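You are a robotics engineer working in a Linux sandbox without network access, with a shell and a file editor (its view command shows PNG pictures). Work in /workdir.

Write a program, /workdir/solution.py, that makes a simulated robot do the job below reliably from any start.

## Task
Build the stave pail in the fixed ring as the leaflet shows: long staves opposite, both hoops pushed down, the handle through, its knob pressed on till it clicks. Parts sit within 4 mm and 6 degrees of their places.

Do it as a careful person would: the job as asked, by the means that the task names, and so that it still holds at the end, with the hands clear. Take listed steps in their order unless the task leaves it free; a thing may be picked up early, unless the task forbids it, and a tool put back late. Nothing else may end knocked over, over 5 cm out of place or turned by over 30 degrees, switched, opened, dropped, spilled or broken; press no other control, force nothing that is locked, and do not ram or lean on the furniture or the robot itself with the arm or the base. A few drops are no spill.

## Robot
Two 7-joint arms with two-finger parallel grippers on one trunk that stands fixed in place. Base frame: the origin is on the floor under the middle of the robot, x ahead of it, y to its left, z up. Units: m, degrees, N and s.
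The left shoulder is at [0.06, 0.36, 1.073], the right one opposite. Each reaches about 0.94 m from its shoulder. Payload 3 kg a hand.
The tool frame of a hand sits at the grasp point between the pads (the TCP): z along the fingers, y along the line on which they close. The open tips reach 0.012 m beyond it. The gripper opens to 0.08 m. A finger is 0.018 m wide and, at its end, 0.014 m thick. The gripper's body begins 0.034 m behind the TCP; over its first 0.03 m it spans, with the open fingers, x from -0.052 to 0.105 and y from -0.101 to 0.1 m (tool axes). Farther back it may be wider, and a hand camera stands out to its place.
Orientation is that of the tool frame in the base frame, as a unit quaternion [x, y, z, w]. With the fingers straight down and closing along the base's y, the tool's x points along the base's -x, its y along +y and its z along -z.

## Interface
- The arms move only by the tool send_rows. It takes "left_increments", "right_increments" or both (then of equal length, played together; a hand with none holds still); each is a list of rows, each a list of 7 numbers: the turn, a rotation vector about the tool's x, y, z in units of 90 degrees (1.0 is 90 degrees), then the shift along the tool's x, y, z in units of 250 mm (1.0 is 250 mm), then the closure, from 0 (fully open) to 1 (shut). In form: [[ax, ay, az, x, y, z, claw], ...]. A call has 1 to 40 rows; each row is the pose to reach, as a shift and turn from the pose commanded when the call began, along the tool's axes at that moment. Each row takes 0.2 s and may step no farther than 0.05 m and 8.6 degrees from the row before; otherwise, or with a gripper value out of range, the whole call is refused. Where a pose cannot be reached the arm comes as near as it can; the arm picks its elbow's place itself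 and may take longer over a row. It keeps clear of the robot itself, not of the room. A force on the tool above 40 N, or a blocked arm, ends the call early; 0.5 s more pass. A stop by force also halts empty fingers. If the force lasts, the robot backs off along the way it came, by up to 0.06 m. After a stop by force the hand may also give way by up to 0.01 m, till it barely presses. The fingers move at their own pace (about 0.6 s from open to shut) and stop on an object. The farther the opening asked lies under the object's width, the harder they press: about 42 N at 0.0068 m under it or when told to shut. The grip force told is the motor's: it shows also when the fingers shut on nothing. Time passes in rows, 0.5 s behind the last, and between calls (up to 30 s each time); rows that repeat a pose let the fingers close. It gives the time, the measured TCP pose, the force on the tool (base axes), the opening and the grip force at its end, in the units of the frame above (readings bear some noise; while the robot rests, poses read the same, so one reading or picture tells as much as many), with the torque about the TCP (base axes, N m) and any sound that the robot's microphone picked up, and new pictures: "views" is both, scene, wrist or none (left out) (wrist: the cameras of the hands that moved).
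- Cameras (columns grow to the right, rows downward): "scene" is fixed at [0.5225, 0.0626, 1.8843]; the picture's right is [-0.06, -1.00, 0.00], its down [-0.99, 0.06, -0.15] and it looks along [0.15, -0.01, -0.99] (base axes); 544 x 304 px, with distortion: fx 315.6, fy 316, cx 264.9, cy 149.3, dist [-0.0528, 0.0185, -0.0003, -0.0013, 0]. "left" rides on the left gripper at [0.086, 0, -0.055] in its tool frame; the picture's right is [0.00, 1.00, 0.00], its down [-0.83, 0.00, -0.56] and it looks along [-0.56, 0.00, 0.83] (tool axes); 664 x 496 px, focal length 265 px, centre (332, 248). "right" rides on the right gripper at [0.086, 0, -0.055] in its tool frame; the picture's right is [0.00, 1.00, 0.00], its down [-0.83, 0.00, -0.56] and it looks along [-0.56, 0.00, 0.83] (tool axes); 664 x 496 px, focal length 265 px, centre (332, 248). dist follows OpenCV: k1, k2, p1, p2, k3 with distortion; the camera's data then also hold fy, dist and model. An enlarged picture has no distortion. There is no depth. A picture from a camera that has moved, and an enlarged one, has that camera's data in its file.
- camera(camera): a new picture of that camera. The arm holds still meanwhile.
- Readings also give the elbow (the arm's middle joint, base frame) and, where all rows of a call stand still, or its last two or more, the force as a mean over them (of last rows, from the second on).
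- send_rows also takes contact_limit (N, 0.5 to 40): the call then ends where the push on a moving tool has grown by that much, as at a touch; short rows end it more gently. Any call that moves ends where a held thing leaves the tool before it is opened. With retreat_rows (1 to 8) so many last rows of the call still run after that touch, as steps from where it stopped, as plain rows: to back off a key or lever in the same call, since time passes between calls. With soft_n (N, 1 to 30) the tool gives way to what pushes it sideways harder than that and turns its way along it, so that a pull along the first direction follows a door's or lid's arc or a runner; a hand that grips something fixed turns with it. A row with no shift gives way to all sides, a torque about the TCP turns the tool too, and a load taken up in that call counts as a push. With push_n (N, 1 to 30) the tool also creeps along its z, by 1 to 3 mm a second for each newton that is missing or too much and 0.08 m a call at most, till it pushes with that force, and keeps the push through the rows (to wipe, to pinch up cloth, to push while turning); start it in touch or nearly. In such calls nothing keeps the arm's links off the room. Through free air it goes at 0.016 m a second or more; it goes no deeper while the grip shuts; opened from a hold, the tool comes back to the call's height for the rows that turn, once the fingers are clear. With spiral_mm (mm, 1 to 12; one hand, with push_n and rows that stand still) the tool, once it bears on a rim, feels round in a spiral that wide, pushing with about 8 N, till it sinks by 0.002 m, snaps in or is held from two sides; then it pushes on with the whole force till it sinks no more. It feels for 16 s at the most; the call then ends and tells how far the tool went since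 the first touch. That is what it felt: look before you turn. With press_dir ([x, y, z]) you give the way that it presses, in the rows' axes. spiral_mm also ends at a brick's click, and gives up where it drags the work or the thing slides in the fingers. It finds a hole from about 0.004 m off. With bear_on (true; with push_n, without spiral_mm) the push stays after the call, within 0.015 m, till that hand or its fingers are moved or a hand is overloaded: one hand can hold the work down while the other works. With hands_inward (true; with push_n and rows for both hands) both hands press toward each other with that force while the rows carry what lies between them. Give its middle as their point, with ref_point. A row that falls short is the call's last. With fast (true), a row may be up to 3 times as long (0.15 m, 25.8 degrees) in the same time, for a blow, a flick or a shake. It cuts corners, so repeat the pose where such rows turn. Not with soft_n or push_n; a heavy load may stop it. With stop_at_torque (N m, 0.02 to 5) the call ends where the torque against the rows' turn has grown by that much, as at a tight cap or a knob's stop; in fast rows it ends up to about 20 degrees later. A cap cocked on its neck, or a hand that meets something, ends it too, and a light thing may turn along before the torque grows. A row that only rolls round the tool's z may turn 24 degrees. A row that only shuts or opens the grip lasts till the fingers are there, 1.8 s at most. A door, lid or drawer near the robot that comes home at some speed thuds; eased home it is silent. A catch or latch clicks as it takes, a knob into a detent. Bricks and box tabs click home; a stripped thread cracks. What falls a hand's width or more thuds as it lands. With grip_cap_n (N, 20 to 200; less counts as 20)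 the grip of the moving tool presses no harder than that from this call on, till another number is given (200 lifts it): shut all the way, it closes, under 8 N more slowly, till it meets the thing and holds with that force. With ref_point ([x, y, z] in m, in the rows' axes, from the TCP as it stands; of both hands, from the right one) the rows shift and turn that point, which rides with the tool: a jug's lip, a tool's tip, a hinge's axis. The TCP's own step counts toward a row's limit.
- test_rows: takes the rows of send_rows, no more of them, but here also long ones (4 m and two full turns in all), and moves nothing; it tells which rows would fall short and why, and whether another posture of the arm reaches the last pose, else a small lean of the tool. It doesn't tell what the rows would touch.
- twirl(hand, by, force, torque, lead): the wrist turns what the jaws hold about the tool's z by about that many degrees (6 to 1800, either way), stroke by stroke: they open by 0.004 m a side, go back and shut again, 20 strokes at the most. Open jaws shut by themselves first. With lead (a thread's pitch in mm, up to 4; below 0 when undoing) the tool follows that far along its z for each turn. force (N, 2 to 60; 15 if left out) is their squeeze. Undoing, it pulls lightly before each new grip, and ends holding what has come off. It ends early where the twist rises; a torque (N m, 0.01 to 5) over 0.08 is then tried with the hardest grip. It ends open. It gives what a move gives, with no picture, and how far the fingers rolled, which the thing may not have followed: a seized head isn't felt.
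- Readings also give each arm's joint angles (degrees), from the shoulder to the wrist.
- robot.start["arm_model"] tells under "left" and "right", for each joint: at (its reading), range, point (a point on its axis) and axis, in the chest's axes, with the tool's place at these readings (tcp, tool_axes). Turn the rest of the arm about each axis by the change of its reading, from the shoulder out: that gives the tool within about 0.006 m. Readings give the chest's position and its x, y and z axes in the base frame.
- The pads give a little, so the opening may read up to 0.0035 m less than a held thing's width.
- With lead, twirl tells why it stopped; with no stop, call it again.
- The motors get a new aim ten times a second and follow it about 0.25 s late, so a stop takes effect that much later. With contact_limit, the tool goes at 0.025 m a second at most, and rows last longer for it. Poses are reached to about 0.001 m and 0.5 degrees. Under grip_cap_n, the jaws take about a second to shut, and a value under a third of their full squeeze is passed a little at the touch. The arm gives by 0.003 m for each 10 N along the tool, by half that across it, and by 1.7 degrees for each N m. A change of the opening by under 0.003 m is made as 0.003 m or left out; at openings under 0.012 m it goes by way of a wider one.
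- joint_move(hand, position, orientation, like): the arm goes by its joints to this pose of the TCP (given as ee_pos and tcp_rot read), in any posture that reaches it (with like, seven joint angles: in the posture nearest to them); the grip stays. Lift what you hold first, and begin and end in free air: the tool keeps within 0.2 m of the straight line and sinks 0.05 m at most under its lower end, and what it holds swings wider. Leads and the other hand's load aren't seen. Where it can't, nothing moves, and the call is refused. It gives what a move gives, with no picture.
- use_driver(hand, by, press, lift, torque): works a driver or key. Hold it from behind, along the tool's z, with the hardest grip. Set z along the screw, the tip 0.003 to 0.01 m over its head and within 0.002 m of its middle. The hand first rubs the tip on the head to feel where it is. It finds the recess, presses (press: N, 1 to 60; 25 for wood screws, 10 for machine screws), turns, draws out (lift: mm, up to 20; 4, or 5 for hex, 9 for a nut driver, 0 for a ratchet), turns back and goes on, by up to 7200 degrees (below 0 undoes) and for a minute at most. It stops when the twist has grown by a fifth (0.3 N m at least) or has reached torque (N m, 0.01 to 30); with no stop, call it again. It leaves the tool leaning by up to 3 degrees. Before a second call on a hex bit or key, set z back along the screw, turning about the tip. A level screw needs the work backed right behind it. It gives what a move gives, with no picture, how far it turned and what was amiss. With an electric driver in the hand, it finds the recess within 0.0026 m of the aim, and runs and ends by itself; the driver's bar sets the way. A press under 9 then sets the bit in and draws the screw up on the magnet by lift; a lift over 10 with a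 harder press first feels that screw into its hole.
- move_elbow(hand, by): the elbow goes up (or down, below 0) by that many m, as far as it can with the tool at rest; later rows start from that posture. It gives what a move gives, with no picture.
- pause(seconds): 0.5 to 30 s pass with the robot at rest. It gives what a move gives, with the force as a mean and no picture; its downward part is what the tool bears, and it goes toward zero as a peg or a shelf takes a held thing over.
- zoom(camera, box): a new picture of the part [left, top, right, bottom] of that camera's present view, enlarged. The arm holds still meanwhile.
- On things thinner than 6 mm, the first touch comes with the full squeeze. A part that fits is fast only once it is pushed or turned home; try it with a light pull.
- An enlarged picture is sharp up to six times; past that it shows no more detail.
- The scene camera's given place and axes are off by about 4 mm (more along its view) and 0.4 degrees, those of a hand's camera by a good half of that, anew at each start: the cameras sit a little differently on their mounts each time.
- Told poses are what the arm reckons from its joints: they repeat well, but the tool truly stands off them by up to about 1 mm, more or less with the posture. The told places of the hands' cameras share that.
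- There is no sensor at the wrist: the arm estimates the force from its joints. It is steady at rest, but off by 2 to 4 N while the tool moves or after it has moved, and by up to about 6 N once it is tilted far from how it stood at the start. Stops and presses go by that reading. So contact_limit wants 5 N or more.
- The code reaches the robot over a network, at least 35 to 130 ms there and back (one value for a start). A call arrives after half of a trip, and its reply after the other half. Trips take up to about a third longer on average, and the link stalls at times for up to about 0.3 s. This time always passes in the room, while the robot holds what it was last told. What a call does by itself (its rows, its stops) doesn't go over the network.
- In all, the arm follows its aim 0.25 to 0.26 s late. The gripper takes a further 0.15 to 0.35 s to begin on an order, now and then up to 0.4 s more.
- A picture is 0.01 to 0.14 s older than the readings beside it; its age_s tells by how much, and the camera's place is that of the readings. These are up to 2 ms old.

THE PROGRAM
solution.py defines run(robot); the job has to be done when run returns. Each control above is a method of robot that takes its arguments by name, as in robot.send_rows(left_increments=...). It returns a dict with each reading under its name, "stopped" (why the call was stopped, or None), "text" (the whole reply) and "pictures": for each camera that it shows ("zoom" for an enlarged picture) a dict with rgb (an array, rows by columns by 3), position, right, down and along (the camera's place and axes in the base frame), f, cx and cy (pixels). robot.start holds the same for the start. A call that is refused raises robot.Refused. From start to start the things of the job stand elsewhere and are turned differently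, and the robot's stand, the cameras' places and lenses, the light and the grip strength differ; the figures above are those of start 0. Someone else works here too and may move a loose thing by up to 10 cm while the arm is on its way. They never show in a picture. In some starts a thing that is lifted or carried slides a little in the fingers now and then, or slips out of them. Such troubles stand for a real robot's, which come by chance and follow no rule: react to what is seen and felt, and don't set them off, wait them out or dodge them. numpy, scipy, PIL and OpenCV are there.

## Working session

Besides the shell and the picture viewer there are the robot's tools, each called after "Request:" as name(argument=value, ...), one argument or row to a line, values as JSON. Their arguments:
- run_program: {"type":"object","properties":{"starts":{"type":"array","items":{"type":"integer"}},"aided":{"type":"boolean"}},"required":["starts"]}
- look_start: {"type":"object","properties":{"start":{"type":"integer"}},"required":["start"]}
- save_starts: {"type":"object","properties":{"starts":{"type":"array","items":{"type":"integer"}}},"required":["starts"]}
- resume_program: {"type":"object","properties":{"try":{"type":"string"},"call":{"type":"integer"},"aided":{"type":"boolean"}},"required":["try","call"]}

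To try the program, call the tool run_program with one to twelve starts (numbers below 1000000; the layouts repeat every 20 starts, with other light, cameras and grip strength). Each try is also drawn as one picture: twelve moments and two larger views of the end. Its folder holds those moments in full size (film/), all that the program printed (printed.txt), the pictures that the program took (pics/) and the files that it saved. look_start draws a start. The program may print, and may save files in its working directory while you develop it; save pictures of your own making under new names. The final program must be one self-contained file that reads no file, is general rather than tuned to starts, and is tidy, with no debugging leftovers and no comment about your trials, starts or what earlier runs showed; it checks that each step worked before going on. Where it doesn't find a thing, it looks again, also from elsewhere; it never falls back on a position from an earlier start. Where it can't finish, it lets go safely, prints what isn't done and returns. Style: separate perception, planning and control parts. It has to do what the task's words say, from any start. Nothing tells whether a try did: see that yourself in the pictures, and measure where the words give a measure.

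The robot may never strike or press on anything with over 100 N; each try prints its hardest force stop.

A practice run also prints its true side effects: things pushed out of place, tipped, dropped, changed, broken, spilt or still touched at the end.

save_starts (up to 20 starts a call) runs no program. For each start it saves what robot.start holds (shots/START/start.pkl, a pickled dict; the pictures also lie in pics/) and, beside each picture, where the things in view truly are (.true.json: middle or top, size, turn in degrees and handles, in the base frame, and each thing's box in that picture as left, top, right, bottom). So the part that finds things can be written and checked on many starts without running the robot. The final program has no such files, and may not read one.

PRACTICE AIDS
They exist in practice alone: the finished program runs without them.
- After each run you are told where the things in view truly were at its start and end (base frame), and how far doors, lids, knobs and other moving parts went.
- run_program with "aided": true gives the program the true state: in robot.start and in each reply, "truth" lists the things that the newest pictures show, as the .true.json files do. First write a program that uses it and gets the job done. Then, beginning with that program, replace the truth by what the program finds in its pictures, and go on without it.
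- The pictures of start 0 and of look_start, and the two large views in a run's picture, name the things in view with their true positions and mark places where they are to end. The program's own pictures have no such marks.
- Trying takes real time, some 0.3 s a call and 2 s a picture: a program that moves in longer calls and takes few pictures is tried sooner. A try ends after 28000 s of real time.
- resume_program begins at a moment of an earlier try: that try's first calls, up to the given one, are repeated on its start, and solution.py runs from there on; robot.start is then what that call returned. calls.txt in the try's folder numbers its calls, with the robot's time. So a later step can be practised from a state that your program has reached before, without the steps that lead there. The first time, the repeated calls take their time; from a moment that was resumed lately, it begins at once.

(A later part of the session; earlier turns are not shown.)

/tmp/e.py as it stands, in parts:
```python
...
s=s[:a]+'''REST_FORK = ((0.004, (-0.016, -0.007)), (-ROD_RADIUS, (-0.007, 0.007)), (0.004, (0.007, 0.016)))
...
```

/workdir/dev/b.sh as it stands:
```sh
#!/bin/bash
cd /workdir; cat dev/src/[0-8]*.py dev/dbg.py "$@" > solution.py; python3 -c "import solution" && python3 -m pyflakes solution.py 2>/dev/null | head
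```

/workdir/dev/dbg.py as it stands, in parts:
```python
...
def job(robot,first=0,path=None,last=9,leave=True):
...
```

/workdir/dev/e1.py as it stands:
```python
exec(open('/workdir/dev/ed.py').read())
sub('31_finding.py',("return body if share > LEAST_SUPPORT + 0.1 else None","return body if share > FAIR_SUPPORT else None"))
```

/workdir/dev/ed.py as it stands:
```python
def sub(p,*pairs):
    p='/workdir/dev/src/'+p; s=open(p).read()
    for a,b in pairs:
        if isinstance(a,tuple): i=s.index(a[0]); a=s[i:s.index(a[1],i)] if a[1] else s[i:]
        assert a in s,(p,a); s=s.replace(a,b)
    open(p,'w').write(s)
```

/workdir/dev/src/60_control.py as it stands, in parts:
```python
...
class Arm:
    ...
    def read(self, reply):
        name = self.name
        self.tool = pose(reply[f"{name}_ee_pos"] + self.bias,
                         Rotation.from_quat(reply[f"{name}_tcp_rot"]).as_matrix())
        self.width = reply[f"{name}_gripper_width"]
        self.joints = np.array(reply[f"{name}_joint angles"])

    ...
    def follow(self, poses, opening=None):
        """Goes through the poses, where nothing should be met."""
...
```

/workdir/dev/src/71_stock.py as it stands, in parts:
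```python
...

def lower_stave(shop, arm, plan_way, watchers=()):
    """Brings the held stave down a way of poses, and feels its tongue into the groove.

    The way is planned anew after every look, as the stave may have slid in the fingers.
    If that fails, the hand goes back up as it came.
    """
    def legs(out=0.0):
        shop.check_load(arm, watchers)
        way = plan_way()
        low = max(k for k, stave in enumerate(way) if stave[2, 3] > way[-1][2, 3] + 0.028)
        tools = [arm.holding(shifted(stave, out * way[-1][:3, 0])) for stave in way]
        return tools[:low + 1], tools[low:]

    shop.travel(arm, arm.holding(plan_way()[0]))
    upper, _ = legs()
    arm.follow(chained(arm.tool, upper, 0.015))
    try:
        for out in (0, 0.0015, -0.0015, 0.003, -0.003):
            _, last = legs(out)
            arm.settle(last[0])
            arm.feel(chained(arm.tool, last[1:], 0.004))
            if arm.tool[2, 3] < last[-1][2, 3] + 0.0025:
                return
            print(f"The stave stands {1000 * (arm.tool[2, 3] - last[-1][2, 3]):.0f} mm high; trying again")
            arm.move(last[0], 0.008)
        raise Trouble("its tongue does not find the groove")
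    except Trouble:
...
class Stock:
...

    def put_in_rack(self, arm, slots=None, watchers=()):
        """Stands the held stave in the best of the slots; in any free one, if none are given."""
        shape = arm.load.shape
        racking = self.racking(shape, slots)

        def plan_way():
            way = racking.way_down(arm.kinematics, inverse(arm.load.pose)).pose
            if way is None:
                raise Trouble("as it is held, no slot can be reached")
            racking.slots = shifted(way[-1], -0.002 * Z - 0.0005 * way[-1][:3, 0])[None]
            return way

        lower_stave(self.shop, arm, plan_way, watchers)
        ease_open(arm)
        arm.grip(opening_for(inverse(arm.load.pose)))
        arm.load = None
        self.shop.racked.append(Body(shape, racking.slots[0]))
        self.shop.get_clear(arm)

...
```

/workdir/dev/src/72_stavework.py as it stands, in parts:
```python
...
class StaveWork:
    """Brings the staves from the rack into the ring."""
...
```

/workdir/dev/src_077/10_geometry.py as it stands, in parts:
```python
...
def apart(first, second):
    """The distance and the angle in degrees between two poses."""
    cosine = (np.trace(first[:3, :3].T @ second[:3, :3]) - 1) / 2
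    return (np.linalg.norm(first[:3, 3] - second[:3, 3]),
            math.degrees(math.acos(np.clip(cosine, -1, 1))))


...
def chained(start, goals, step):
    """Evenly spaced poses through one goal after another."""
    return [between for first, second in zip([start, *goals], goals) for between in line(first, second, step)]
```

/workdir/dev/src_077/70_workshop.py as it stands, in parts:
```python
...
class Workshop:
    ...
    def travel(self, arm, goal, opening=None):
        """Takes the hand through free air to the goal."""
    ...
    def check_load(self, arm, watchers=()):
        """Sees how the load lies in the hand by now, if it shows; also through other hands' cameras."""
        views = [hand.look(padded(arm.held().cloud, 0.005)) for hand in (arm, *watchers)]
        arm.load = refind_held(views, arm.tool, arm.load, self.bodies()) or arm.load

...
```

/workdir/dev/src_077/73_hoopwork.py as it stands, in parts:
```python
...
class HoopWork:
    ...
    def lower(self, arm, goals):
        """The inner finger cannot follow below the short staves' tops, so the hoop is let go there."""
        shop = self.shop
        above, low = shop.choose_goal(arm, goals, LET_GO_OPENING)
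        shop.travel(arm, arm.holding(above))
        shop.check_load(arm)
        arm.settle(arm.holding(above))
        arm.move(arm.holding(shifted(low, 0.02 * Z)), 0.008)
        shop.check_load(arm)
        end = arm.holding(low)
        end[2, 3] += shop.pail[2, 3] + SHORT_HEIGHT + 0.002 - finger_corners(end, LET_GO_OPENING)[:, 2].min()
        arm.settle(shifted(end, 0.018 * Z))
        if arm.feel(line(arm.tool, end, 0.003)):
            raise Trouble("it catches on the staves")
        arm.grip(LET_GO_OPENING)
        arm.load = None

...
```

```bash
cd /workdir; python3 - <<'EOF'
exec(open('dev/ed.py').read())
sub('dev/src/71_stock.py',("""    upper, _ = legs()
    arm.follow(chained(arm.tool, upper, 0.015))
""","""    upper, _ = legs()
    if apart(arm.tool, upper[0])[0] > 0.008:
        shop.travel(arm, upper[0])
    arm.follow(chained(arm.tool, upper, 0.015))
"""))
EOF
sed -n 1,40p dev/src/71_stock.py | grep -n -A4 "upper, _"; awk -F'[][]' '$2>=792 && $2<=1070' runs/078_start99/dbg.txt | cut -c1-200; cat dev/src/43_retrieval.py
```

```text
19:    upper, _ = legs()
20-    arm.follow(chained(arm.tool, upper, 0.015))
21-    try:
22-        for out in (0, 0.0015, -0.0015, 0.003, -0.003):
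23-            _, last = legs(out)
[792] SURE L [775.  114.2 776.7] 0.86 vs truth [-0.3 -0.3  0.4] tilt 85/85.2
[792] REVIEW racked 8 seated 1 strays ['L [775.  114.2 776.7] vs truth [-0.3 -0.3  0.4] tilt 85/85.2'] missing 0 0 178
[792] STATE r792
[802]    -> l157 r38 z2 t85 | l90 r72 z0 t0
[802] PICKUP [775.  114.2 776.7] out [ 0.6 -0.6 10. ] up [-5.4  8.4  0.8] ('left', np.float64(2.6), 'edge', array([ 70.4,   0. , 172.2]), array([ 2.9, -4.8, -8.3]), 0.072) 4
[802] STATE p802
[811] PRINT A stave has fallen; picking it up
[822] held LON shift [-0.3 -0.3  1. ] turn [-0.4 -0.  -0.2] sup 0.74 vs truth [ 0.1  0.1 -0.2] tilt 86/85.2
[832] held LON shift [ 6.8  0.2 -3.8] turn [-0.2  2.7  0.8] sup 0.88 vs truth [5.6 1.6 7.7] tilt 1/2.8
[834] held LON shift [-7.5  1.7  5.5] turn [ 0.2  1.3 -1. ] sup 0.93 vs truth [ 6.7 -1.3 -2.6] tilt 3/1.7
[838]     STOP stopped in row 9 (left hand): the force on the tool changed by as much [-1.8, 2.5, 1.6] [1.2, 1.5, -1.9]
[838] PRINT The stave stands 15 mm high; trying again
[840] held LON shift [ 1.3 -0.2 -1. ] turn [-0.1 -0.8 -0.1] sup 0.92 vs truth [ 6.5 -1.1 -0.4] tilt 5/0.7
[844]     STOP stopped in row 8 (left hand): the force on the tool changed by as much [0.1, 0.8, 3.0] [0.8, 1.5, -2.4]
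[844] PRINT The stave stands 17 mm high; trying again
[846] held LON shift [-0.1 -0.2 -0.8] turn [-0.  -2.  -0.2] sup 0.90 vs truth [ 3.7 -0.7 -0.5] tilt 5/2.3
[850]     STOP stopped in row 8 (left hand): the force on the tool changed by as much [-1.3, 1.8, 4.4] [-0.1, 1.8, -2.6]
[850] PRINT The stave stands 18 mm high; trying again
[852] held LON shift [-0.4 -0.1  0.2] turn [-0.1 -1.2  0.1] sup 0.81 vs truth [ 1.9 -0.5 -0.2] tilt 3/1.6
[856]     STOP stopped in row 8 (left hand): the force on the tool changed by as much [-0.7, 2.4, 3.7] [-0.2, 2.1, -2.7]
[856] PRINT The stave stands 18 mm high; trying again
[858] held LON shift [ 0.4 -0.  -0.3] turn [-0.  -0.5  0.1] sup 0.83 vs truth [ 1.4 -0.4  0.5] tilt 2/0.8
[862]     STOP stopped in row 9 (left hand): the force on the tool changed by as much [-0.2, 2.3, 2.1] [-0.2, 2.3, -2.3]
[862] PRINT The stave stands 18 mm high; trying again
[864] PRINT Standing the staves: its tongue does not find the groove; looking them over
[869] held LON shift [ 3.8 -0.6 -1.1] turn [-0.1  4.3  0.1] sup 0.93 vs truth [10.1 -0.6  4.1] tilt 2/4.4
[871] held LON shift [-2.6 -0.   1. ] turn [ 0.  -1.5  0.4] sup 0.89 vs truth [ 6.8  0.4 -0. ] tilt 6/1.4
[875]     STOP stopped in row 8 (left hand): the force on the tool changed by as much [-2.0, 2.9, 2.0] [-0.4, 2.3, -1.7]
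[875] PRINT The stave stands 18 mm high; trying again
[877] held LON shift [-0.2  0.2  0.1] turn [ 0.3 -1.3 -0.1] sup 0.88 vs truth [5.4 0.8 0.4] tilt 5/1.4
[881]     STOP stopped in row 8 (left hand): the force on the tool changed by as much [-0.2, 3.0, 2.7] [-0.5, 2.0, -1.3]
[881] PRINT The stave stands 18 mm high; trying again
[883] held LON shift [-0.2  0.1  0. ] turn [ 0.1 -1.2  0.5] sup 0.87 vs truth [3.4 0.6 0.5] tilt 4/1.2
[887]     STOP stopped in row 8 (left hand): the force on the tool changed by as much [0.6, 2.9, 3.0] [-0.6, 2.0, -1.3]
[887] PRINT The stave stands 18 mm high; trying again
[889] held LON shift [ 2.7  0.2 -0.7] turn [-0.   4.2  0.4] sup 0.94 vs truth [11.1  1.6  3.2] tilt 3/4.1
[893]     STOP stopped in row 10 (left hand): the force on the tool changed by as muc [-1.1, 1.1, 2.6] [-0.1, 1.9, -2.1]
[893] PRINT The stave stands 8 mm high; trying again
[895] held LON shift [-1.3  0.2  0.9] turn [ 0.7 -0.4 -0.7] sup 0.89 vs truth [11.1  1.1  0.5] tilt 8/0.6
[899]     STOP stopped in row 10 (left hand): the force on the tool changed by as muc [-1.5, 2.7, 2.3] [-1.0, 1.7, -2.5]
[899] PRINT The stave stands 7 mm high; trying again
[973] SURE L [774.9 113.9 776.4] 0.86 vs truth [-0.3  0.4  0. ] tilt 85/85.4
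[973] REVIEW racked 8 seated 1 strays ['L [774.9 113.9 776.4] vs truth [-0.3  0.4  0. ] tilt 85/85.4'] missing 0 0 163
[973] STATE r973
[983]    -> l158 r38 z2 t85 | l90 r72 z0 t0
[983] PICKUP [774.9 113.9 776.4] out [ 0.6 -0.6 10. ] up [-5.4  8.4  0.8] ('left', np.float64(2.8), 'edge', array([ 70.4,   0. , 172.2]), array([ 3.1, -4.7, -8.3]), 0.07233760865696473) 5
[983] STATE p983
[993] PRINT A stave has fallen; picking it up
[1004] held LON shift [ 0.4 -1.   0.9] turn [-0.8 -0.   0.8] sup 0.79 vs truth [-0.4  0.3 -0.1] tilt 85/85.2
[1013] held LON shift [0.3 0.1 0.1] turn [-1.  -0.4 -1.5] sup 0.80 vs truth [0.1 1.  0.4] tilt 1/0.8
[1015] held LON shift [ 0.3 -0.2  0.1] turn [-0.6 -0.2 -0.6] sup 0.82 vs truth [0.7 0.6 0.6] tilt 0/0.3
[1070] REVIEW racked 9 seated 1 strays [] missing 0 0 81
[1070] STATE r1070
[1070] === seat -90 right cost 0.1
[1070] STATE s1
# ======================================================================================
# Planning: bringing a fallen stave back into the rack
# ======================================================================================

FIRM_BITE = 0.011


class Clearance:
    """Measures how near a hand comes to the table and to bodies."""

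    def __init__(self, bodies, table_height):
        self.bodies, self.table_height, self.cloud = bodies, table_height, cloud_of(bodies)

    def of_points(self, points):
        gaps = points[..., 2] - self.table_height
        for body in self.bodies:
            near = np.linalg.norm(points - body.middle, axis=-1) < body.shape.radius + 0.01
            if near.any():
                gaps[near] = np.minimum(gaps[near], body.distance(points[near]))
        return gaps

    def of_hand(self, kinematics, tools, opening):
        """The least gap on the way through the poses. The palm counts as a little larger than it is."""
        hand = hand_cloud(opening)
        gaps = self.of_points(carried(np.array(tools), hand)) - 0.004 * (hand[:, 2] < PALM_BOXES[0, 1, 2] + 1e-4)
        return min(gaps.min(), kinematics.gaps(tools, opening, self.cloud).min())


@dataclass
class Grip:
    """The tool in a stave's frame, and how far the pads then reach over the stave."""
    pose: np.ndarray
    bite: float


@functools.cache
def all_grips(shape):
    """Grips all over a stave, on its faces and on its edges."""
    length = 2 * shape.middle[2]
    heights = np.linspace(0.02, min(length - 0.015, HOLE_HEIGHT), 6)
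    rim = [(0, 0, STAVE_UP), (0, length, -STAVE_UP), *((way, h, -way * Y) for way in (-1, 1) for h in heights)]
    grips = []
    for (way, height, inwards), slant, side, depth in itertools.product(
            rim, range(-45, 46, 15), (-1, 1), (0.007, 0.011, 0.016)):
        spot = [mid_wall(height) + 0.001, 0.31 * way * outer_radius(height, 1), height]
        at_rim = pose(spot, frame(turn(STAVE_OUT, slant) @ inwards, side * STAVE_OUT))
        grips.append(Grip(backed(at_rim, FINGERTIP - depth), depth - 0.002))
    for height, face, slant, side, depth in itertools.product(
            heights, (-1, 1), range(-54, 55, 9), (-1, 1), (0.001, 0.003, 0.005, 0.008, 0.012, 0.016)):
        axes = frame(turn(Y, slant) @ STAVE_OUT * face, side * Y)
        corner = 0.95 * outer_radius(height, np.searchsorted(LEDGES, height))
        ahead = depth - 0.009 * abs(axes[:, 0] @ STAVE_OUT)
        tips = pose([corner, 0, height] + ahead * face * STAVE_OUT, axes)
        grips.append(Grip(backed(tips, FINGERTIP), depth + 0.004 * (face > 0)))
    cloud = shape.cloud
    return [grip for grip in grips if hand_distance(grip.pose, opening_for(grip.pose), cloud).min() > 0.004]


def within_reach(kinematics, tools, steepness=0.3):
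    """Which tool poses the arm gets to, with the hand pointing at least so steeply down."""
    return ((kinematics.spare(tools) > 0.001) & (kinematics.twist_room(tools) > 0)
            & (tools[..., 2, 2] < -steepness))


def go_together(first, second):
    """Whether two hands can come to, hold and leave one stave by these grips."""
    if np.linalg.norm(backed(first, 0.22)[:3, 3] - backed(second, 0.22)[:3, 3]) < 0.27:
        return False
    return all(hand_distance(backed(own, back), opening_for(own),
                             outward(other, hand_cloud(opening_for(other)))).min() > 0.008
               for own, other in ((first, second), (second, first)) for back in (0, 0.03))


@dataclass
class Pickup:
    """A way to take a stave as it lies. Shutting turns it between the pads till it is held by `grip`."""
    cost: float
    tool: np.ndarray = None
    grip: np.ndarray = None
    opening: float = None
    way: np.ndarray = None


def variants_of(grip, stave):
    """Pickups by a grip, with the hand rolled this way and that against the stave, and opened wide or barely."""
    tool, lever = stave.pose @ grip.pose, np.linalg.norm(grip.pose[:3, 3] - stave.shape.middle)
    rolls = (0, -6, 6, -12, 12) if on_edges(grip.pose) else (0, -12, 12, -25, 25, -40, 40)
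    level = wrapped(math.degrees(math.atan2(-tool[2, 1], tool[2, 2])), period=180)
    for roll in (*rolls, level) if abs(level) < rolls[-1] else rolls:
        lost = np.mean(widths_for(grip.pose)) / 2 * math.sin(math.radians(abs(roll)))
        bite = grip.bite - (0.3 * lost if roll == level else lost)
        if bite > 0.003:
            rolled = twisted(tool, np.r_[0, 0, 0, math.radians(roll), 0, 0], FINGERTIP * Z)
            for narrowed in (0, 0.2):
                yield Pickup(1.5 * shortfall(bite, FIRM_BITE) + 2e-4 * abs(roll) + 0.02 * (lever + narrowed),
                             rolled, grip.pose, (1 - narrowed) * opening_for(grip.pose) + 3e-4 * abs(roll))


class Racking:
    """Plans how a stave of some shape gets into one of the slots, past the bodies on the table."""

    EXCHANGE_COST = 0.02

    def __init__(self, shape, slots, bodies, table_height):
        self.shape, self.slots, self.floor = shape, np.reshape(slots, (-1, 4, 4)), table_height + RACK_HEIGHT
        self.clearance = Clearance(bodies, table_height)
        self.relief = Relief(self.floor, self.clearance.cloud)

    def way_down(self, kinematics, grip):
        """The best way for a stave that is held so, as its poses from free air down into a slot."""
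        options = []
        for slot in self.slots[within_reach(kinematics, self.slots @ grip)]:
            staves = np.array([leaning(slot, 0, 0, (0.0005, 0, rise)) for rise in (0.002, *np.arange(0.04, 0.2, 0.02))])
            cloud = np.concatenate([self.shape.cloud, outward(grip, hand_cloud(opening_for(grip)))])
            free = self.relief.clears(staves, cloud) & (np.arange(len(staves)) > 1)
            staves = staves[:free.argmax() + 1]
            tools = staves @ grip
            if free.any() and within_reach(kinematics, tools).all():
                gap = self.clearance.of_hand(kinematics, tools, opening_for(grip))
                if gap > 0.002:
                    options.append(Option(shortfall(gap, 0.008) + shortfall(kinematics.spare(tools).min(), 0.008)
                                          + 0.001 * (len(tools) - 3), staves[::-1]))
        return cheapest(options)

    def pickups(self, kinematics, stave, tried):
        """Ways to take the stave as it lies, the likeliest first. Those like the tried tool poses are less likely."""
        picks = [pick for grip in all_grips(self.shape) for pick in variants_of(grip, stave)]
        tools = np.array([(pick.tool, shifted(pick.tool, 0.1 * Z)) for pick in picks])
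        homeward = unit((kinematics.shoulder - stave.middle) * [1, 1, 0])
        extra = 0.006 * (1 + tools[:, 0, 2, 2]) + 0.012 * np.maximum(tools[:, 0, :3, 2] @ homeward, 0)
        for tool in tried:
            extra += 0.012 * np.exp(-np.sum(((tools[:, 0] - tool) / [0.5, 0.5, 0.5, 0.04]) ** 2, axis=(1, 2)))
        for pick, cost in zip(picks, extra):
            pick.cost += cost
        picks = list(itertools.compress(picks, within_reach(kinematics, tools, 0.5).all(axis=1)
                                        & (kinematics.ease(tools) > 0).all(axis=1)))
        with_stave = Clearance([stave, *self.clearance.bodies], self.clearance.table_height)

        def likelihood(pick):
            return pick.cost + self.EXCHANGE_COST * (not within_reach(kinematics, self.slots @ pick.grip).any())

        for pick in sorted(picks, key=likelihood):
            if (with_stave.of_points(finger_corners(pick.tool, pick.opening)).min() > 0.0005
                    and self.clearance.of_hand(kinematics, [pick.tool], round(np.mean(widths_for(pick.grip)), 3)) > 0):
                for pick.way in (-pick.tool[:3, 2], Z):
                    way_in = [shifted(pick.tool, distance * pick.way) for distance in (0, 0.01, 0.025, 0.05, 0.09)]
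                    if with_stave.of_hand(kinematics, way_in, pick.opening) > 0.0005:
                        yield pick
                        break

    def best_pickup(self, arms, stave, spot, tried):
        """The arm and the pickup that lead best to a slot, if need be by way of the other hand; or None."""
        options = []
        for kinematics in arms:
            for pick in itertools.islice(self.pickups(kinematics, stave, tried), 60):
                onward = self.way_down(kinematics, pick.grip).cost
                options.append((pick.cost + min(onward, self.EXCHANGE_COST), onward < math.inf, kinematics, pick))
        for _, direct, kinematics, pick in sorted(options, key=lambda option: option[0]):
            if direct or self.exchange(kinematics, *all_but(arms, kinematics), pick.grip, spot):
                return kinematics, pick
        return None

    @functools.cache
    def good_grips(self, kinematics):
        """The firm grips by which the arm gets a stave into a slot, the best first."""
        grips = [Option(self.way_down(kinematics, grip.pose).cost
                        + 0.02 * (2 * self.shape.middle[2] - grip.pose[2, 3]), grip.pose)
                 for grip in all_grips(self.shape) if grip.bite > FIRM_BITE]
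        return [grip.pose for grip in sorted(grips, key=lambda grip: grip.cost) if grip.cost < math.inf]

    def exchange(self, giver, taker, grip, spot):
        """The taker's grip and the stave's pose over the spot, for passing it from hand to hand; or None."""
        fitting = (other for other in self.good_grips(taker) if go_together(grip, other))
        for other in itertools.islice(fitting, 6):
            stave = self._meeting((giver, taker), (grip, other), spot)
            if stave is not None:
                return other, stave
        return None

    def _meeting(self, arms, grips, spot):
        random, count = np.random.default_rng(0), 30000
        staves = np.tile(np.eye(4), (count, 1, 1))
        staves[:, :3, :3] = Rotation.from_quat(random.normal(size=(count, 4))).as_matrix()
        offsets = random.uniform((-0.03, -0.05, 0.08), (0.03, 0.05, 0.25), (count, 3))
        staves[:, :3, 3] = spot + offsets - staves[:, :3, :3] @ self.shape.middle
        costs = offsets[:, 2].copy()
        for kinematics, grip in zip(arms, grips):
            for tools in (staves @ grip, staves @ backed(grip, 0.08)):
                from_own_side = -tools[:, 1, 2] * np.sign(kinematics.shoulder[1])
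                costs += (shortfall(kinematics.ease(tools), 0.7) + 0.1 * shortfall(from_own_side, 0.6)
                          + np.where(within_reach(kinematics, tools, 0.2), 0, math.inf))
        hands = [outward(grip, hand_cloud(opening_for(grip))) for grip in grips]
        staves = staves[np.argsort(costs)[:min(500, np.sum(costs < 0.7))]]
        for stave in staves[self.relief.clears(staves, np.concatenate([self.shape.cloud, *hands]))][:30]:
            reliefs = (Relief(self.floor, np.concatenate([self.clearance.cloud, outward(stave, hand),
                                                          outward(stave, self.shape.cloud)])) for hand in hands[::-1])
            if all(relief.clears(stave @ backed(grip, 0.08), hand_cloud(opening_for(grip)))
                   for relief, grip in zip(reliefs, grips)):
                return stave
        return None


@dataclass
class Drag:
    """A way to draw a stave along by a shift, with the shut fingertips pressed on its upper face."""
    cost: float
    tool: np.ndarray
    shift: np.ndarray


def touches_on(kinematics, stave, clearance):
    """Tool poses at which the shut fingertips rest on a stave that lies flat; the best for each of some spots."""
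    tips = finger_corners(np.eye(4), 0.0)
    for share in span(0.9, 0.225):
        column = outward(stave.pose, plate(stave.shape, [share], [0])) + np.arange(0, 0.02, 0.001)[:, None] * Z
        spot = column[np.argmax(stave.distance(column) > 0)]
        options = []
        for aside, tilt, roll in itertools.product((-40, -20, 0, 20, 40), range(0, 66, 5), range(0, 360, 45)):
            axes = turn(Z, azimuth(spot - kinematics.shoulder) + aside) @ turn(Y, -tilt) @ DOWN @ turn(Z, roll)
            corners = tips @ axes.T
            tool = pose(spot - corners[corners[:, 2] < corners[:, 2].min() + 0.001].mean(axis=0), axes)
            tools = np.array([shifted(tool, rise * Z) for rise in (-0.004, 0.03, 0.08)])
            if kinematics.ease(tools).min() > 0.2 and kinematics.spare(tools).min() > 0.004:
                options.append(Option(0.02 * abs(share) + 1e-4 * (tilt + 0.3 * abs(aside)), tool))
        for option in sorted(options, key=lambda option: option.cost):
            if clearance.of_hand(kinematics, [shifted(option.pose, rise * Z) for rise in (0, 0.03, 0.08)], 0.0) > 0.004:
                yield option
                break


def plan_drags(kinematics, stave, fixtures, movables, table_height):
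    """Ways to draw a fallen stave nearer to the arm, on which it meets nothing that could be knocked over."""
    def depth_in(bodies, shift):
        moved = Body(stave.shape, shifted(stave.pose, shift))
        return max(0.0, *(-gap_between(moved, body) for body in bodies))

    if abs(stave.pose[2, 0]) < 0.7:
        return
    clearance = Clearance(fixtures + movables, table_height)
    near = [body for body in movables if np.linalg.norm(body.middle - stave.middle) < 0.25]
    touches = list(touches_on(kinematics, stave, clearance))
    home = unit((kinematics.shoulder - stave.middle) * [1, 1, 0])
    for aside, length in itertools.product(range(-75, 76, 15), (0.03, 0.06)):
        shift = length * turn(Z, aside) @ home
        steps = np.arange(0.01, length + 0.001, 0.01)[:, None] * unit(shift)
        if all(gap_between(Body(stave.shape, shifted(stave.pose, step)), body) > min(gap_between(stave, body), 0.006)
               for step in steps for body in near):
            blocked = sum(depth_in(fixtures, step) - depth_in(fixtures, 0 * Z) > 0.002 for step in steps)
            for touch in touches:
                if clearance.of_hand(kinematics, [shifted(touch.pose, step) for step in steps], 0.0) > 0.002:
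                    yield Drag(touch.cost + 0.012 * blocked - shift @ home, touch.pose, shift)

Traceback (most recent call last):
  File "<stdin>", line 2, in <module>
  File "<string>", line 2, in sub
FileNotFoundError: [Errno 2] No such file or directory: '/workdir/dev/src/dev/src/71_stock.py'
```

```bash
cd /workdir; python3 - <<'EOF'
exec(open('dev/ed.py').read())
sub('71_stock.py',("""    upper, _ = legs()
    arm.follow(chained(arm.tool, upper, 0.015))
""","""    upper, _ = legs()
    if apart(arm.tool, upper[0])[0] > 0.008:
        shop.travel(arm, upper[0])
    arm.follow(chained(arm.tool, upper, 0.015))
"""),
("def lower_stave(shop, arm, plan_way, watchers=()):","def lower_stave(shop, arm, plan_way):"),
("        shop.check_load(arm, watchers)\n        way = plan_way()","        shop.check_load(arm)\n        way = plan_way()"),
("def put_in_rack(self, arm, slots=None, watchers=()):","def put_in_rack(self, arm, slots=None):"),
("lower_stave(self.shop, arm, plan_way, watchers)","lower_stave(self.shop, arm, plan_way)"))
EOF
grep -n watchers dev/src/*; cat dev/src/73_hoopwork.py dev/src/74_handlework.py dev/src/80_run.py dev/src/00_head.py
```

```text
dev/src/70_workshop.py:256:    def check_load(self, arm, watchers=()):
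dev/src/70_workshop.py:258:        views = [hand.look(padded(arm.held().cloud, 0.005)) for hand in (arm, *watchers)]
dev/src/72_stavework.py:164:    def propped(self, guard, place, aloof, touch, watchers=()):
dev/src/72_stavework.py:181:            seen = refind_seated([hand.look(stave.cloud) for hand in (guard, *watchers)], stave, place, others)
# ======================================================================================
# The job: the hoops
# ======================================================================================

class HoopWork:
    """Lays a hoop over the staves and pushes it down to its ledge."""

    WIDTHS = (0.001, 0.005)

    def __init__(self, shop, shape):
        self.shop, self.shape = shop, shape
        self.hoop = None

    def run(self):
        shop = self.shop
        shop.park(shop.right)
        self.lay_on(shop.left)
        self.hoop = Body(self.shape, hoop_seat(self.shape, shop.pail))
        shop.fitted.append(self.hoop)
        self.measure(shop.left)
        for _ in range(3):
            self.push(shop.left, range(100, 181, 5))
            self.push(shop.right, range(260, 179, -5))
            self.measure(shop.right)
            height = inward(shop.pail, self.hoop.pose[:3, 3])[2] - self.shape.ledge
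            if height < 0.0022 and angle(self.hoop.pose[:3, 2], Z) < 2:
                return
            print(f"The hoop is still {1000 * height:.0f} mm above its ledge")
        raise Trouble("the hoop does not go down")

    def lay_on(self, arm):
        shop = self.shop
        goals = hoop_goals(self.shape, centre_of_tops(shop.seated, shop.pail))
        for _ in range(ATTEMPTS):
            shop.fetch(arm, self.shape, hoop_grips, goals, HOOP_OPENING, self.WIDTHS)
            try:
                self.lower(arm, goals)
                return
            except Trouble as trouble:
                print(f"Laying a hoop on: {trouble}")
                shop.put_back(arm, HOOP_OPENING)
        raise Trouble("the hoop could not be laid on")

    def lower(self, arm, goals):
        """The inner finger cannot follow below the short staves' tops, so the hoop is let go there."""
        shop = self.shop
        above, low = shop.choose_goal(arm, goals, LET_GO_OPENING)
        shop.travel(arm, arm.holding(above))
        shop.check_load(arm)
        arm.settle(arm.holding(above))
        arm.move(arm.holding(shifted(low, 0.02 * Z)), 0.008)
        shop.check_load(arm)
        end = arm.holding(low)
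        end[2, 3] += shop.pail[2, 3] + SHORT_HEIGHT + 0.002 - finger_corners(end, LET_GO_OPENING)[:, 2].min()
        arm.settle(shifted(end, 0.018 * Z))
        if arm.feel(line(arm.tool, end, 0.003)):
            raise Trouble("it catches on the staves")
        arm.grip(LET_GO_OPENING)
        arm.load = None

    def measure(self, arm):
        shop, views = self.shop, []
        around = cloud_of(shop.seated + shop.base)
        for view in shop.views_of(arm, outward(shop.pail, 0.07 * Z), 0.27, ((1.2, 0), (1, 0.8), (1, -0.8)), around):
            views.append(view)
            seen = refind_hoop(views, self.shape, shop.pail, shop.bodies(self.hoop))
            if seen:
                self.hoop.pose = seen.pose
                return
        raise Trouble("the hoop cannot be seen on the pail")

    def push(self, arm, bearings):
        """Presses on the hoop's rim with the shut fingertips."""
        shop = self.shop
        shop.park(shop.other(arm))
        touch = plan_hoop_push(arm.kinematics, self.shape, shop.pail, bearings, shop.obstacles(arm))
        rim = self.hoop.cloud[:, 2].max() - (shop.pail[2, 3] + self.shape.ledge + self.shape.height)
        start = shifted(touch, (max(rim, 0) + 0.006) * Z)
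        hover = shop.hover_over(arm, start, 0.0)
        shop.travel(arm, hover, 0.0)
        arm.move(start, 0.01)
        arm.settle(start)
        arm.feel(line(arm.tool, shifted(touch, -0.003 * Z), 0.0015), 12)
        arm.move(start, 0.005)
        arm.move(hover, 0.01)


# ======================================================================================
# The job: the handle and its knob
# ======================================================================================

class HandleWork:
    """The left hand puts the handle through, and holds it while the right presses the knob on."""

    WIDTHS = (0.017, 0.025)
    PLAY, PRESS_STEP, SAG = 0.0017, 0.0015, 0.001

    def __init__(self, shop):
        self.shop = shop
        self.uprights = self.crowns = self.entry = self.exit = self.axis = None

    def measure_holes(self):
        shop, views = self.shop, []
        self.uprights = sorted((stave for stave in shop.seated if stave.shape is LONG_STAVE),
                               key=lambda stave: -stave.middle[1])
        self.crowns = np.concatenate([stave.cloud[stave.shape.cloud[:, 2] > SHORT_HEIGHT]
                                      for stave in self.uprights])
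        for arm, leans in ((shop.right, ((1.0, -0.8), (1.5, 1.2))), (shop.left, ((1.0, 0.8), (0.1, 0)))):
            shop.park(shop.other(arm))
            views += shop.views_of(arm, self.crowns.mean(axis=0), 0.22, leans, self.crowns)
        for stave in self.uprights:
            others = shop.bodies(stave)
            stave.pose = fit(views, stave, [0.001, 0.002, 0.0005, 1, 1, 1.5], others, FOOT).pose
            if support(views, stave, others) < LEAST_SUPPORT:
                raise Trouble("the long staves cannot be made out")
        self.entry, self.exit = (outward(stave.pose, [outer_radius(HOLE_HEIGHT), 0, HOLE_HEIGHT])
                                 for stave in self.uprights)
        self.axis = unit(self.entry - self.exit)

    # ---------------------------------------------------------------- the handle

    def put_through(self):
        shop, arm = self.shop, self.shop.left
        for _ in range(ATTEMPTS):
            self.measure_holes()
            goals = rolled_goals(self.entry - (ROD_LENGTH - self.PLAY) * self.axis, self.axis, ROD_LENGTH + 0.012)
            shop.fetch(arm, HANDLE, lambda body: round_grips(body, shop.table_height), goals,
                       ROUND_OPENING, self.WIDTHS)
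            try:
                self.thread(arm, goals)
                return
            except Trouble as trouble:
                print(f"Putting the handle through: {trouble}")
                self.draw_out(arm)
                shop.park(shop.right)
                shop.put_back(arm, ROUND_OPENING)
        raise Trouble("the handle could not be put through")

    def thread(self, arm, goals):
        """Goes in by stages, aiming anew before each hole and seeing that the pail has not been pushed."""
        shop = self.shop
        before, home = shop.choose_goal(arm, goals, ROUND_OPENING)
        shop.travel(arm, arm.holding(shifted(before, 0.02 * self.axis)))
        with shop.keeping_out_of(outward(arm.holding(home), arm.cloud())):
            self.watch()
        across = np.linalg.norm(self.entry - self.exit)
        offset = self.sight(arm)
        for depth in (-0.008, 0.012, across / 2, across - 0.02, across - 0.004, ROD_LENGTH - self.PLAY):
            wanted = pose(self.entry - depth * self.axis, home[:3, :3])
            for _ in range(3):
                tool = shifted(arm.holding(wanted), offset)
                if arm.feel(line(arm.tool, tool, 0.004, 1)):
                    raise Trouble("the handle meets something")
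                arm.settle(tool)
                offset = self.sight(arm)
                if apart(shifted(arm.held().pose, -offset), wanted)[0] < 0.0008:
                    break

    def watch(self):
        """The right hand's camera looks at the handle's way from the side."""
        return self.shop.view(self.shop.right, self.entry, 0.35 * Z - X, 0.25, 0, self.crowns, self.axis)

    def sight(self, arm):
        """Sees where the held handle is as against the long staves, with both hands' cameras.

        Returns by how much the arm's told place is off here.
        """
        shop = self.shop
        around = np.concatenate([self.crowns, arm.held().cloud])
        views = [arm.look(around), shop.other(arm).look(around)]
        others = [*shop.bodies(), arm.held()]
        offsets = [register(view, self.uprights, others) for view in views]
        if any(np.linalg.norm(np.cross(offset, view.pose[:3, 2])) > 0.004 for offset, view in zip(offsets, views)):
            raise Trouble("the pail has been pushed")
        load = refind_held(views, shifted(arm.tool, -offsets[0]), arm.load, shop.bodies())
        if not load:
            raise Trouble("the handle cannot be made out")
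        arm.load = load
        return offsets[0]

    def draw_out(self, arm):
        depth = dot(self.entry - arm.held().pose[:3, 3], self.axis) if arm.load else -1
        if depth > -0.015:
            arm.move(shifted(arm.tool, (depth + 0.02) * self.axis), 0.006)

    # ---------------------------------------------------------------- the knob

    def fit_knob(self):
        shop = self.shop
        try:
            self.bring_knob(shop.right)
            self.release(shop.right)
        finally:
            self.release(shop.left)

    def release(self, arm):
        self.shop.fitted.append(arm.held())
        arm.grip(ROUND_OPENING)
        arm.load = None
        arm.move(backed(arm.tool, 0.04), 0.008)

    def bring_knob(self, arm):
        shop = self.shop
        handle = shop.left.held()
        goals = rolled_goals(outward(handle.pose, KNOB_DEPTH * Z), -handle.pose[:3, 2], KNOB_DEPTH + 0.03)
        for _ in range(ATTEMPTS):
            shop.fetch(arm, KNOB, lambda body: round_grips(body, shop.table_height), goals,
                       ROUND_OPENING, self.WIDTHS)
            try:
                self.put_knob_on(arm, goals)
                return
            except Trouble as trouble:
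                print(f"Putting the knob on: {trouble}")
                shop.put_back(arm, ROUND_OPENING)
        raise Trouble("the knob could not be put on")

    def put_knob_on(self, arm, goals):
        shop = self.shop
        far, home = shop.choose_goal(arm, goals, ROUND_OPENING)
        shop.travel(arm, arm.holding(far))
        way = -home[:3, 2]
        side = np.cross(way, Z)
        for aside in self.SAG * Z + 0.002 * np.array([0 * Z, -Z, Z, side, -side]):
            tool = arm.holding(shifted(home, -(KNOB_DEPTH + 0.01) * way))
            for gap in (0.01, 0.004):
                arm.move(tool, 0.008)
                arm.settle(tool)
                tool = arm.holding(shifted(self.aim_knob(arm, home), aside - (KNOB_DEPTH + gap) * way))
            arm.settle(tool)
            if self.press(arm, way, 0.004) or self.is_fast(arm, tool):
                return
            print("The knob has not clicked; trying again")
        arm.move(arm.holding(far), 0.008)
        raise Trouble("the knob does not click")

    def aim_knob(self, arm, home):
        """The knob's pose when it is home, in the places that its own arm tells."""
        shop = self.shop
        handle, upright = shop.left.held(), self.uprights[1]
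        view = arm.look(np.concatenate([arm.held().cloud, padded(handle.pose[:3, 3], 0.03)]))
        arm.load = refind_held([view], arm.tool, arm.load, [*shop.bodies(), handle]) or arm.load
        offset = register(view, [upright], [*shop.bodies(), handle, arm.held()])
        handle = fit([view], handle, [0.0007, 0.0007, 0.002, 0, 0, 0], [*shop.bodies(), arm.held()])
        return pose(outward(handle.pose, KNOB_DEPTH * Z) + offset, home[:3, :3])

    def press(self, arm, way, gap):
        """Presses the knob on while the other hand holds the handle against it. Tells whether it clicked.

        The arms give under the load. How far they have given is the measure of the force, and
        both are steered back against it so that the pail bears nothing.
        """
        shop, holder = self.shop, self.shop.other(arm)
        starts = {hand: hand.tool[:3, 3] for hand in shop.arms}
        sent = {hand: np.zeros(3) for hand in shop.arms}
        gone, given = dict(sent), 0.0
        while True:
            steps = {arm: self.PRESS_STEP * way - 0.7 * (gone[arm] - dot(gone[arm], way) * way),
                     holder: -0.7 * gone[holder] - (given > 0.001) * 0.6 * self.PRESS_STEP * way}
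            reply = shift_together(shop.robot, steps)
            sent = {hand: sent[hand] + steps[hand] for hand in steps}
            gone = {hand: hand.tool[:3, 3] - starts[hand] for hand in steps}
            closed, given = dot(gone[arm] - gone[holder], way), dot(sent[arm] - gone[arm], way)
            clicked = "snap" in reply["text"] or "click" in reply["text"]
            if (clicked or reply["stopped"] or closed > gap + KNOB_DEPTH + 0.006
                    or given > (0.003 if closed < gap + 0.003 else 0.019)):
                break
        if not reply["stopped"]:
            shift_together(shop.robot, {arm: closed * way - sent[arm], holder: -sent[holder]})
        return clicked

    @staticmethod
    def is_fast(arm, off):
        """Tries to draw the knob off with a light pull, and tells whether it holds."""
        home = arm.tool
        held = arm.feel(line(home, off, 0.002), 8)
        if held:
            arm.move(home, 0.002)
        return held

    def check(self):
        """Sees that the handle lies through both holes, with its knob all the way on."""
        shop = self.shop
        knob, handle = shop.fitted[-2:]
        shop.park(shop.left)
        self.watch()
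        view = shop.right.look(np.concatenate([self.crowns, handle.cloud, knob.cloud]))
        register(view, self.uprights, shop.bodies())
        for body in (handle, knob):
            body.pose = fit([view], body, [0.001, 0.001, 0.004, 0.5, 0.5, 0], shop.bodies(body), reach=0.005).pose
            if support([view], body, shop.bodies(body)) < LEAST_SUPPORT:
                raise Trouble("the handle and its knob are not where they were let go")
        if abs(inward(handle.pose, knob.pose[:3, 3])[2] - KNOB_DEPTH) > 0.003:
            raise Trouble("the knob is not all the way on")


# ======================================================================================
# The job from start to end
# ======================================================================================

def steps_of(shop):
    """The steps in the leaflet's order, each with its name."""
    staves, handle = StaveWork(shop), HandleWork(shop)
    return [("finding the parts", shop.survey),
            ("standing the staves in the ring", staves.run),
            ("fitting the broad hoop", HoopWork(shop, BROAD_HOOP).run),
            ("fitting the narrow hoop", HoopWork(shop, NARROW_HOOP).run),
            ("setting the staves straight", lambda: staves.inspect(shop.right, 0.0025)),
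            ("putting the handle through", handle.put_through),
            ("pressing the knob on", handle.fit_knob),
            ("checking the staves", lambda: staves.inspect(shop.left, 0.0025)),
            ("checking the handle", handle.check)]


def run(robot):
    shop = Workshop(robot)
    steps = steps_of(shop)
    try:
        while steps:
            steps[0][1]()
            steps.pop(0)
    except (Trouble, robot.Refused) as trouble:
        print(f"Stopping: {trouble}. Not done: {', '.join(name for name, _ in steps)}.")
    else:
        print("The pail is built.")
    shop.leave()
"""Builds the stave pail: ten staves, two hoops, the handle and its knob.

The file has five parts: geometry, the parts' shapes, perception, planning and control.
The job at its end strings them together. Lengths are in metres, forces in newtons,
and a pose is a 4 x 4 matrix.
"""
import contextlib
import functools
import itertools
import math
from dataclasses import dataclass

import cv2
import numpy as np
from scipy.optimize import least_squares
from scipy.spatial import ConvexHull
from scipy.spatial.transform import Rotation


class Trouble(Exception):
    """A step did not work out; it may be tried again."""


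class NoWay(Trouble):
    """The hand cannot get there."""


class Slipped(Trouble):
    """The held thing has left the fingers."""
```

```bash
cd /workdir; awk -F'[][]' '$2>=330' runs/077_start103/dbg.txt | cut -c1-220 | head -90; sed -n '452,464p' runs/077_start103/calls.txt
```

```text
[335] held SHO shift [-0.3  0.3  0.1] turn [ 0.1 -0.2 -0.3] sup 0.80 vs truth [-0.4  0.2 -0.2] tilt 0/0.3
[337] held SHO shift [ 0.1 -0.4 -0.3] turn [-0.1  0.2  0. ] sup 0.81 vs truth [-0.1  0.2 -0.2] tilt 0/0.3
[347] racked lean 0.1 sway 0.1 foot [0.6 0.8 0.3] sup 0.82 vs truth [-0.1 -0.3 -0. ] tilt 0/0.1
[347] === seat 54 left cost 45.4
[347] STATE s5
[357] racked lean 0.1 sway 0.1 foot [ 0.7 -0.3  0.3] sup 0.79 vs truth [-0.3 -0.  -0. ] tilt 0/0.1
[365] held SHO shift [-0.1  0.3 -0.4] turn [-0.3 -0.  -0.9] sup 0.79 vs truth [-0.4  0.   0.2] tilt 3/2.6
[367] held SHO shift [0.4 0.1 0.8] turn [0.  0.1 0. ] sup 0.83 vs truth [-0.5  0.2  0.3] tilt 2/2.5
[371]     STOP stopped in row 13 (left hand): the force on the tool changed by as muc [0.0, 0.4, 1.7] [0.3, 0.0, 0.2]
[371] PRINT The stave stands 8 mm high; trying again
[373] held SHO shift [-0.2  0.1 -0.2] turn [-0.8 -0.8 -0.3] sup 0.84 vs truth [-0.1 -0.6  0.5] tilt 3/2.9
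[377]     STOP stopped in row 13 (left hand): the force on the tool changed by as muc [1.0, 0.0, 2.1] [0.3, -0.1, 0.3]
[377] PRINT The stave stands 10 mm high; trying again
[379] held SHO shift [-0.2 -0.1 -0.5] turn [0.2 0.  0.2] sup 0.82 vs truth [ 0.1 -0.4  0.6] tilt 3/2.6
[383]     STOP stopped in row 13 (left hand): the force on the tool changed by as muc [-0.9, 0.1, 0.0] [0.7, -0.4, 0.1]
[383] PRINT The stave stands 9 mm high; trying again
[385] held SHO shift [ 0.1  0.  -0.1] turn [ 0.2 -0.2 -0.3] sup 0.84 vs truth [0.2 0.1 0.6] tilt 2/2.5
[389]     STOP stopped in row 14 (left hand): the force on the tool changed by as muc [0.0, -1.5, 2.5] [0.5, -1.0, 0.3]
[389] PRINT The stave stands 7 mm high; trying again
[391] held SHO shift [-0.2 -0.1  0.1] turn [0.2 0.2 0.2] sup 0.83 vs truth [0.3 0.  0.4] tilt 3/2.8
[395]     STOP stopped in row 12 (left hand): the force on the tool changed by as muc [0.3, -0.1, 0.4] [0.9, -0.5, -0.1]
[395] PRINT The stave stands 11 mm high; trying again
[397] PRINT Standing the staves: its tongue does not find the groove; looking them over
[402] held SHO shift [ 0.2 -0.4  0.3] turn [ 0.1  0.2 -0.1] sup 0.78 vs truth [-0.   0.1 -0.2] tilt 0/0.5
[404] held SHO shift [ 0.3  0.2 -0.1] turn [ 0.  -0.1  0.1] sup 0.76 vs truth [-0.5 -0.5 -0.1] tilt 0/0.0
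[458] REVIEW racked 5 seated 4 strays [] missing 0 1 288
[458] STATE r458
[463] seated -18 lean 0.2 sway 0.1 foot [-0.4 -2.7  0.8] sup 0.81 vs truth [-0.1 -0.4  0.3] tilt 0/0.2
[463] seated -54 lean 0.2 sway -0.0 foot [ 0.5 -2.5  0.5] sup 0.50 vs truth [-0.2 -0.6  0. ] tilt 0/0.2
[463]    -> l-92 r72 z0 t0 | l92 r71 z0 t0 | s-55 r74 z0 t0 | s18 r45 z-1 t29 | s-20 r73 z0 t0
[463] === seat 18 left cost 4.4
[463] STATE s4
[473] racked lean -0.0 sway -0.0 foot [ 0.2 -0.1  0.2] sup 0.75 vs truth [ 0.3 -0.7 -0.1] tilt 0/0.0
[482] held SHO shift [-0.1  0.2 -0.2] turn [-0.1 -0.2  0.8] sup 0.82 vs truth [ 0.1 -0.2  0.4] tilt 8/8.4
[484] held SHO shift [ 0.  -0.2  0.2] turn [-0.  -0.1  0.1] sup 0.81 vs truth [-0.4 -0.2  0.4] tilt 8/7.8
[488]     STOP stopped in row 11 (left hand): the force on the tool changed by as muc [1.1, -1.1, 1.4] [-0.4, 0.0, -0.4]
[488] PRINT The stave stands 16 mm high; trying again
[490] held SHO shift [-0.2  0.4 -0.2] turn [-0.5  0.1  0.2] sup 0.79 vs truth [ 0.3 -0.7  0.1] tilt 8/7.9
[494]     STOP stopped in row 11 (left hand): the force on the tool changed by as muc [1.5, -1.1, 2.6] [0.1, 0.1, -0.5]
[494] PRINT The stave stands 11 mm high; trying again
[496] held SHO shift [-0.2 -0.1  0.3] turn [0.6 0.4 0.2] sup 0.77 vs truth [-0.2 -0.5  0.1] tilt 7/7.1
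[500]     STOP stopped in row 12 (left hand): the force on the tool changed by as muc [1.0, -0.2, 1.8] [-0.3, -0.7, -0.5]
[500] PRINT The stave stands 6 mm high; trying again
[502] held SHO shift [ 0.1 -0.1 -0.3] turn [-0.1 -0.  -0.3] sup 0.81 vs truth [-0.1 -0.6  0. ] tilt 7/6.9
[506]     STOP stopped in row 12 (left hand): the force on the tool changed by as muc [1.0, -1.0, 2.4] [0.3, -1.1, -0.7]
[506] PRINT The stave stands 12 mm high; trying again
[508] held SHO shift [ 0.1 -0.1 -0.5] turn [0.  0.1 0.2] sup 0.81 vs truth [ 0.4 -0.5  0.7] tilt 7/7.3
[520] seated -18 lean 0.1 sway -0.2 foot [-0.5 -0.9  0.9] sup 0.49 vs truth [0.4 2.6 0.4] tilt 0/0.2
[520] seated -54 lean 0.1 sway 0.2 foot [ 0.2 -2.1  0.2] sup 0.59 vs truth [-0.2 -0.2  0.7] tilt 0/0.3
[520] seated 90 lean 0.1 sway 0.0 foot [-1.5  2.2  0.2] sup 0.82 vs truth [-0.3 -0.5  0.2] tilt 0/0.1
[520] seated -90 lean -0.1 sway -0.1 foot [ 0.9 -2.3 -0.3] sup 0.76 vs truth [-0.1 -0.8 -0.3] tilt 0/0.1
[520]    -> l-92 r72 z0 t0 | l92 r71 z0 t0 | s-55 r74 z0 t0 | s19 r72 z0 t0 | s-90 r1 z6 t87 | s-21 r74 z0 t0
[530] racked lean 0.0 sway 0.0 foot [-0.3 -0.4  0.1] sup 0.86 vs truth [-0.6 -0.2  0.7] tilt 0/0.0
[538] held SHO shift [-0.3  0.6  0.2] turn [ 0.1 -0.  -0.3] sup 0.78 vs truth [ 0.2  0.1 -0.6] tilt 0/0.5
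[540] held SHO shift [ 0.2  0.1 -0.1] turn [-0.1  0.   0.1] sup 0.82 vs truth [-0.1 -0.   0.2] tilt 0/0.3
[550] racked lean 0.0 sway 0.0 foot [ 0.6  1.2 -0. ] sup 0.80 vs truth [-0.1 -0.8  0.6] tilt 0/0.1
[550] === seat 54 left cost 47.2
[550] STATE s5
[560] racked lean 0.1 sway 0.0 foot [ 0.4 -0.4  0.2] sup 0.79 vs truth [ 0.  -0.4  0.9] tilt 0/0.1
[568] held SHO shift [-0.1  0.4 -0.5] turn [-0.2 -0.  -1.2] sup 0.81 vs truth [ 0.  -0.3 -0.1] tilt 3/3.0
[570] held SHO shift [ 0.2 -0.1  0. ] turn [-0.  -0.2 -0.2] sup 0.83 vs truth [0.3 0.2 0.6] tilt 2/2.5
[582] seated -18 lean -0.1 sway 0.1 foot [-0.7 -0.3  0.8] sup 0.36 vs truth [0.3 3.1 1.3] tilt 0/0.2
[582] seated -54 lean -0.0 sway 0.1 foot [ 0.1 -2.9  0.3] sup 0.51 vs truth [-0.9 -0.3  0.8] tilt 0/0.1
[582] seated 90 lean 0.0 sway -0.1 foot [-1.4  2.1 -0.2] sup 0.82 vs truth [-0.3 -0.4 -0.2] tilt 0/0.1
[582] seated -90 lean -0.1 sway -0.1 foot [ 0.9 -2.1 -0.9] sup 0.75 vs truth [ 0.2 -0.8 -0.9] tilt 0/0.2
[582]    -> l-92 r72 z0 t0 | s52 r73 z0 t0 | l92 r71 z0 t0 | s-55 r74 z0 t0 | s16 r72 z0 t0 | s-90 r1 z6 t87 | s-21 r74 z0 t0
[582] === seat -126 right cost 0.4
[582] STATE s6
[582] PRINT The bottom has shifted; dragging it back
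[594]     STOP stopped in row 14 (right hand): the force on the tool changed by as mu [-0.6, -0.4, 0.6] [-0.1, -1.7, 2.8]
[594] PRINT Standing the staves: the fingers met something; looking them over
[662] SURE S [811.8 112.2 774.9] 0.74 vs truth [0.4 0.1 0.5] tilt 87/86.8
[662] REVIEW racked 3 seated 6 strays ['S [811.8 112.2 774.9] vs truth [0.4 0.1 0.5] tilt 87/86.8'] missing 0 0 260
[662] STATE r662
[672] seated 18 lean -0.5 sway 0.1 foot [ 1.1 -2.7 -0.1] sup 0.90 vs truth [0.4 0.7 0.4] tilt 0/0.5
[672] seated 54 lean 18.8 sway 0.2 foot [-0.9 -1.8  1.6] sup 0.89 vs truth [-0.2  0.2  0.9] tilt 19/18.8
[672] seated -90 lean -0.0 sway 0.1 foot [ 0.  -2.1 -0.2] sup 0.90 vs truth [-0.1  0.  -0.2] tilt 0/0.1
[672] seated -18 lean -0.2 sway 0.3 foot [ 0.8 -1.1 -0.2] sup 0.58 vs truth [1.2 1.9 0.3] tilt 0/0.4
[672] seated -54 lean -0.2 sway 0.2 foot [ 0.8 -1.6 -0.2] sup 0.45 vs truth [ 0.3 -0.1  0.3] tilt 0/0.2
[677] seated 18 lean -0.5 sway 0.1 foot [ 1.2 -2.7 -0.2] sup 0.88 vs truth [0.5 0.7 0.2] tilt 0/0.5
[677] seated 54 lean 19.0 sway 0.5 foot [-0.8 -1.5  1.1] sup 0.90 vs truth [-0.1  0.4  0.3] tilt 19/19.0
[677] seated -18 lean -0.8 sway 1.0 foot [ 0.8 -2.4  1.9] sup 0.81 vs truth [0.1 0.2 2.3] tilt 0/1.3
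[683] seated 18 lean -0.2 sway 0.0 foot [-0.  -3.1  0.3] sup 0.81 vs truth [-0.2  0.1  0.7] tilt 0/0.2
[683] seated 54 lean 19.0 sway 0.5 foot [-1.5 -1.6  1.5] sup 0.86 vs truth [-0.3 -0.2  0.8] tilt 19/19.0
[683] seated -90 lean 0.0 sway 0.2 foot [ 0.2 -2.   0.2] sup 0.83 vs truth [-0.2 -0.1  0.2] tilt 0/0.2
[683] seated -18 lean -0.5 sway 0.3 foot [ 1.2 -2.3 -0.1] sup 0.69 vs truth [1.  0.7 0.4] tilt 0/0.6
[683] seated -54 lean -0.0 sway 0.3 foot [ 0.5 -2.6  0.3] sup 0.67 vs truth [-0.5 -0.5  0.8] tilt 0/0.3
[683] PRINT A stave leans; setting it upright
[690]     left hand out of reach, approached as far as the arm can: row 14 (row 14: the arm is stretched; short by 0.006 m and 0.0 degrees)
[690] PRINT Standing the staves: the left arm fell short; looking them over
452 738.1 s zoom
453 742.3 s send_rows
454 743.2 s send_rows
455 744.2 s send_rows
456 745.2 s send_rows
457 745.2 s camera
458 745.3 s zoom
459 779.1 s send_rows
460 780.2 s send_rows
461 781.1 s send_rows
462 782.1 s send_rows
463 782.2 s zoom
464 788.8 s send_rows
```

```bash
cd /workdir; cat > dev/m2.py <<'EOF'
DOUBT=True
def run(robot):
    seat=StaveWork.seat
    def seat3(s,*a):
        if len(s.shop.seated)>=6: raise robot.Refused('enough')
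        return seat(s,*a)
    StaveWork.seat=seat3
    job(robot,1,'/workdir/runs/077_start103/state_r458.pkl',1)
EOF
dev/b.sh dev/m2.py
```

```text
(no output)
```

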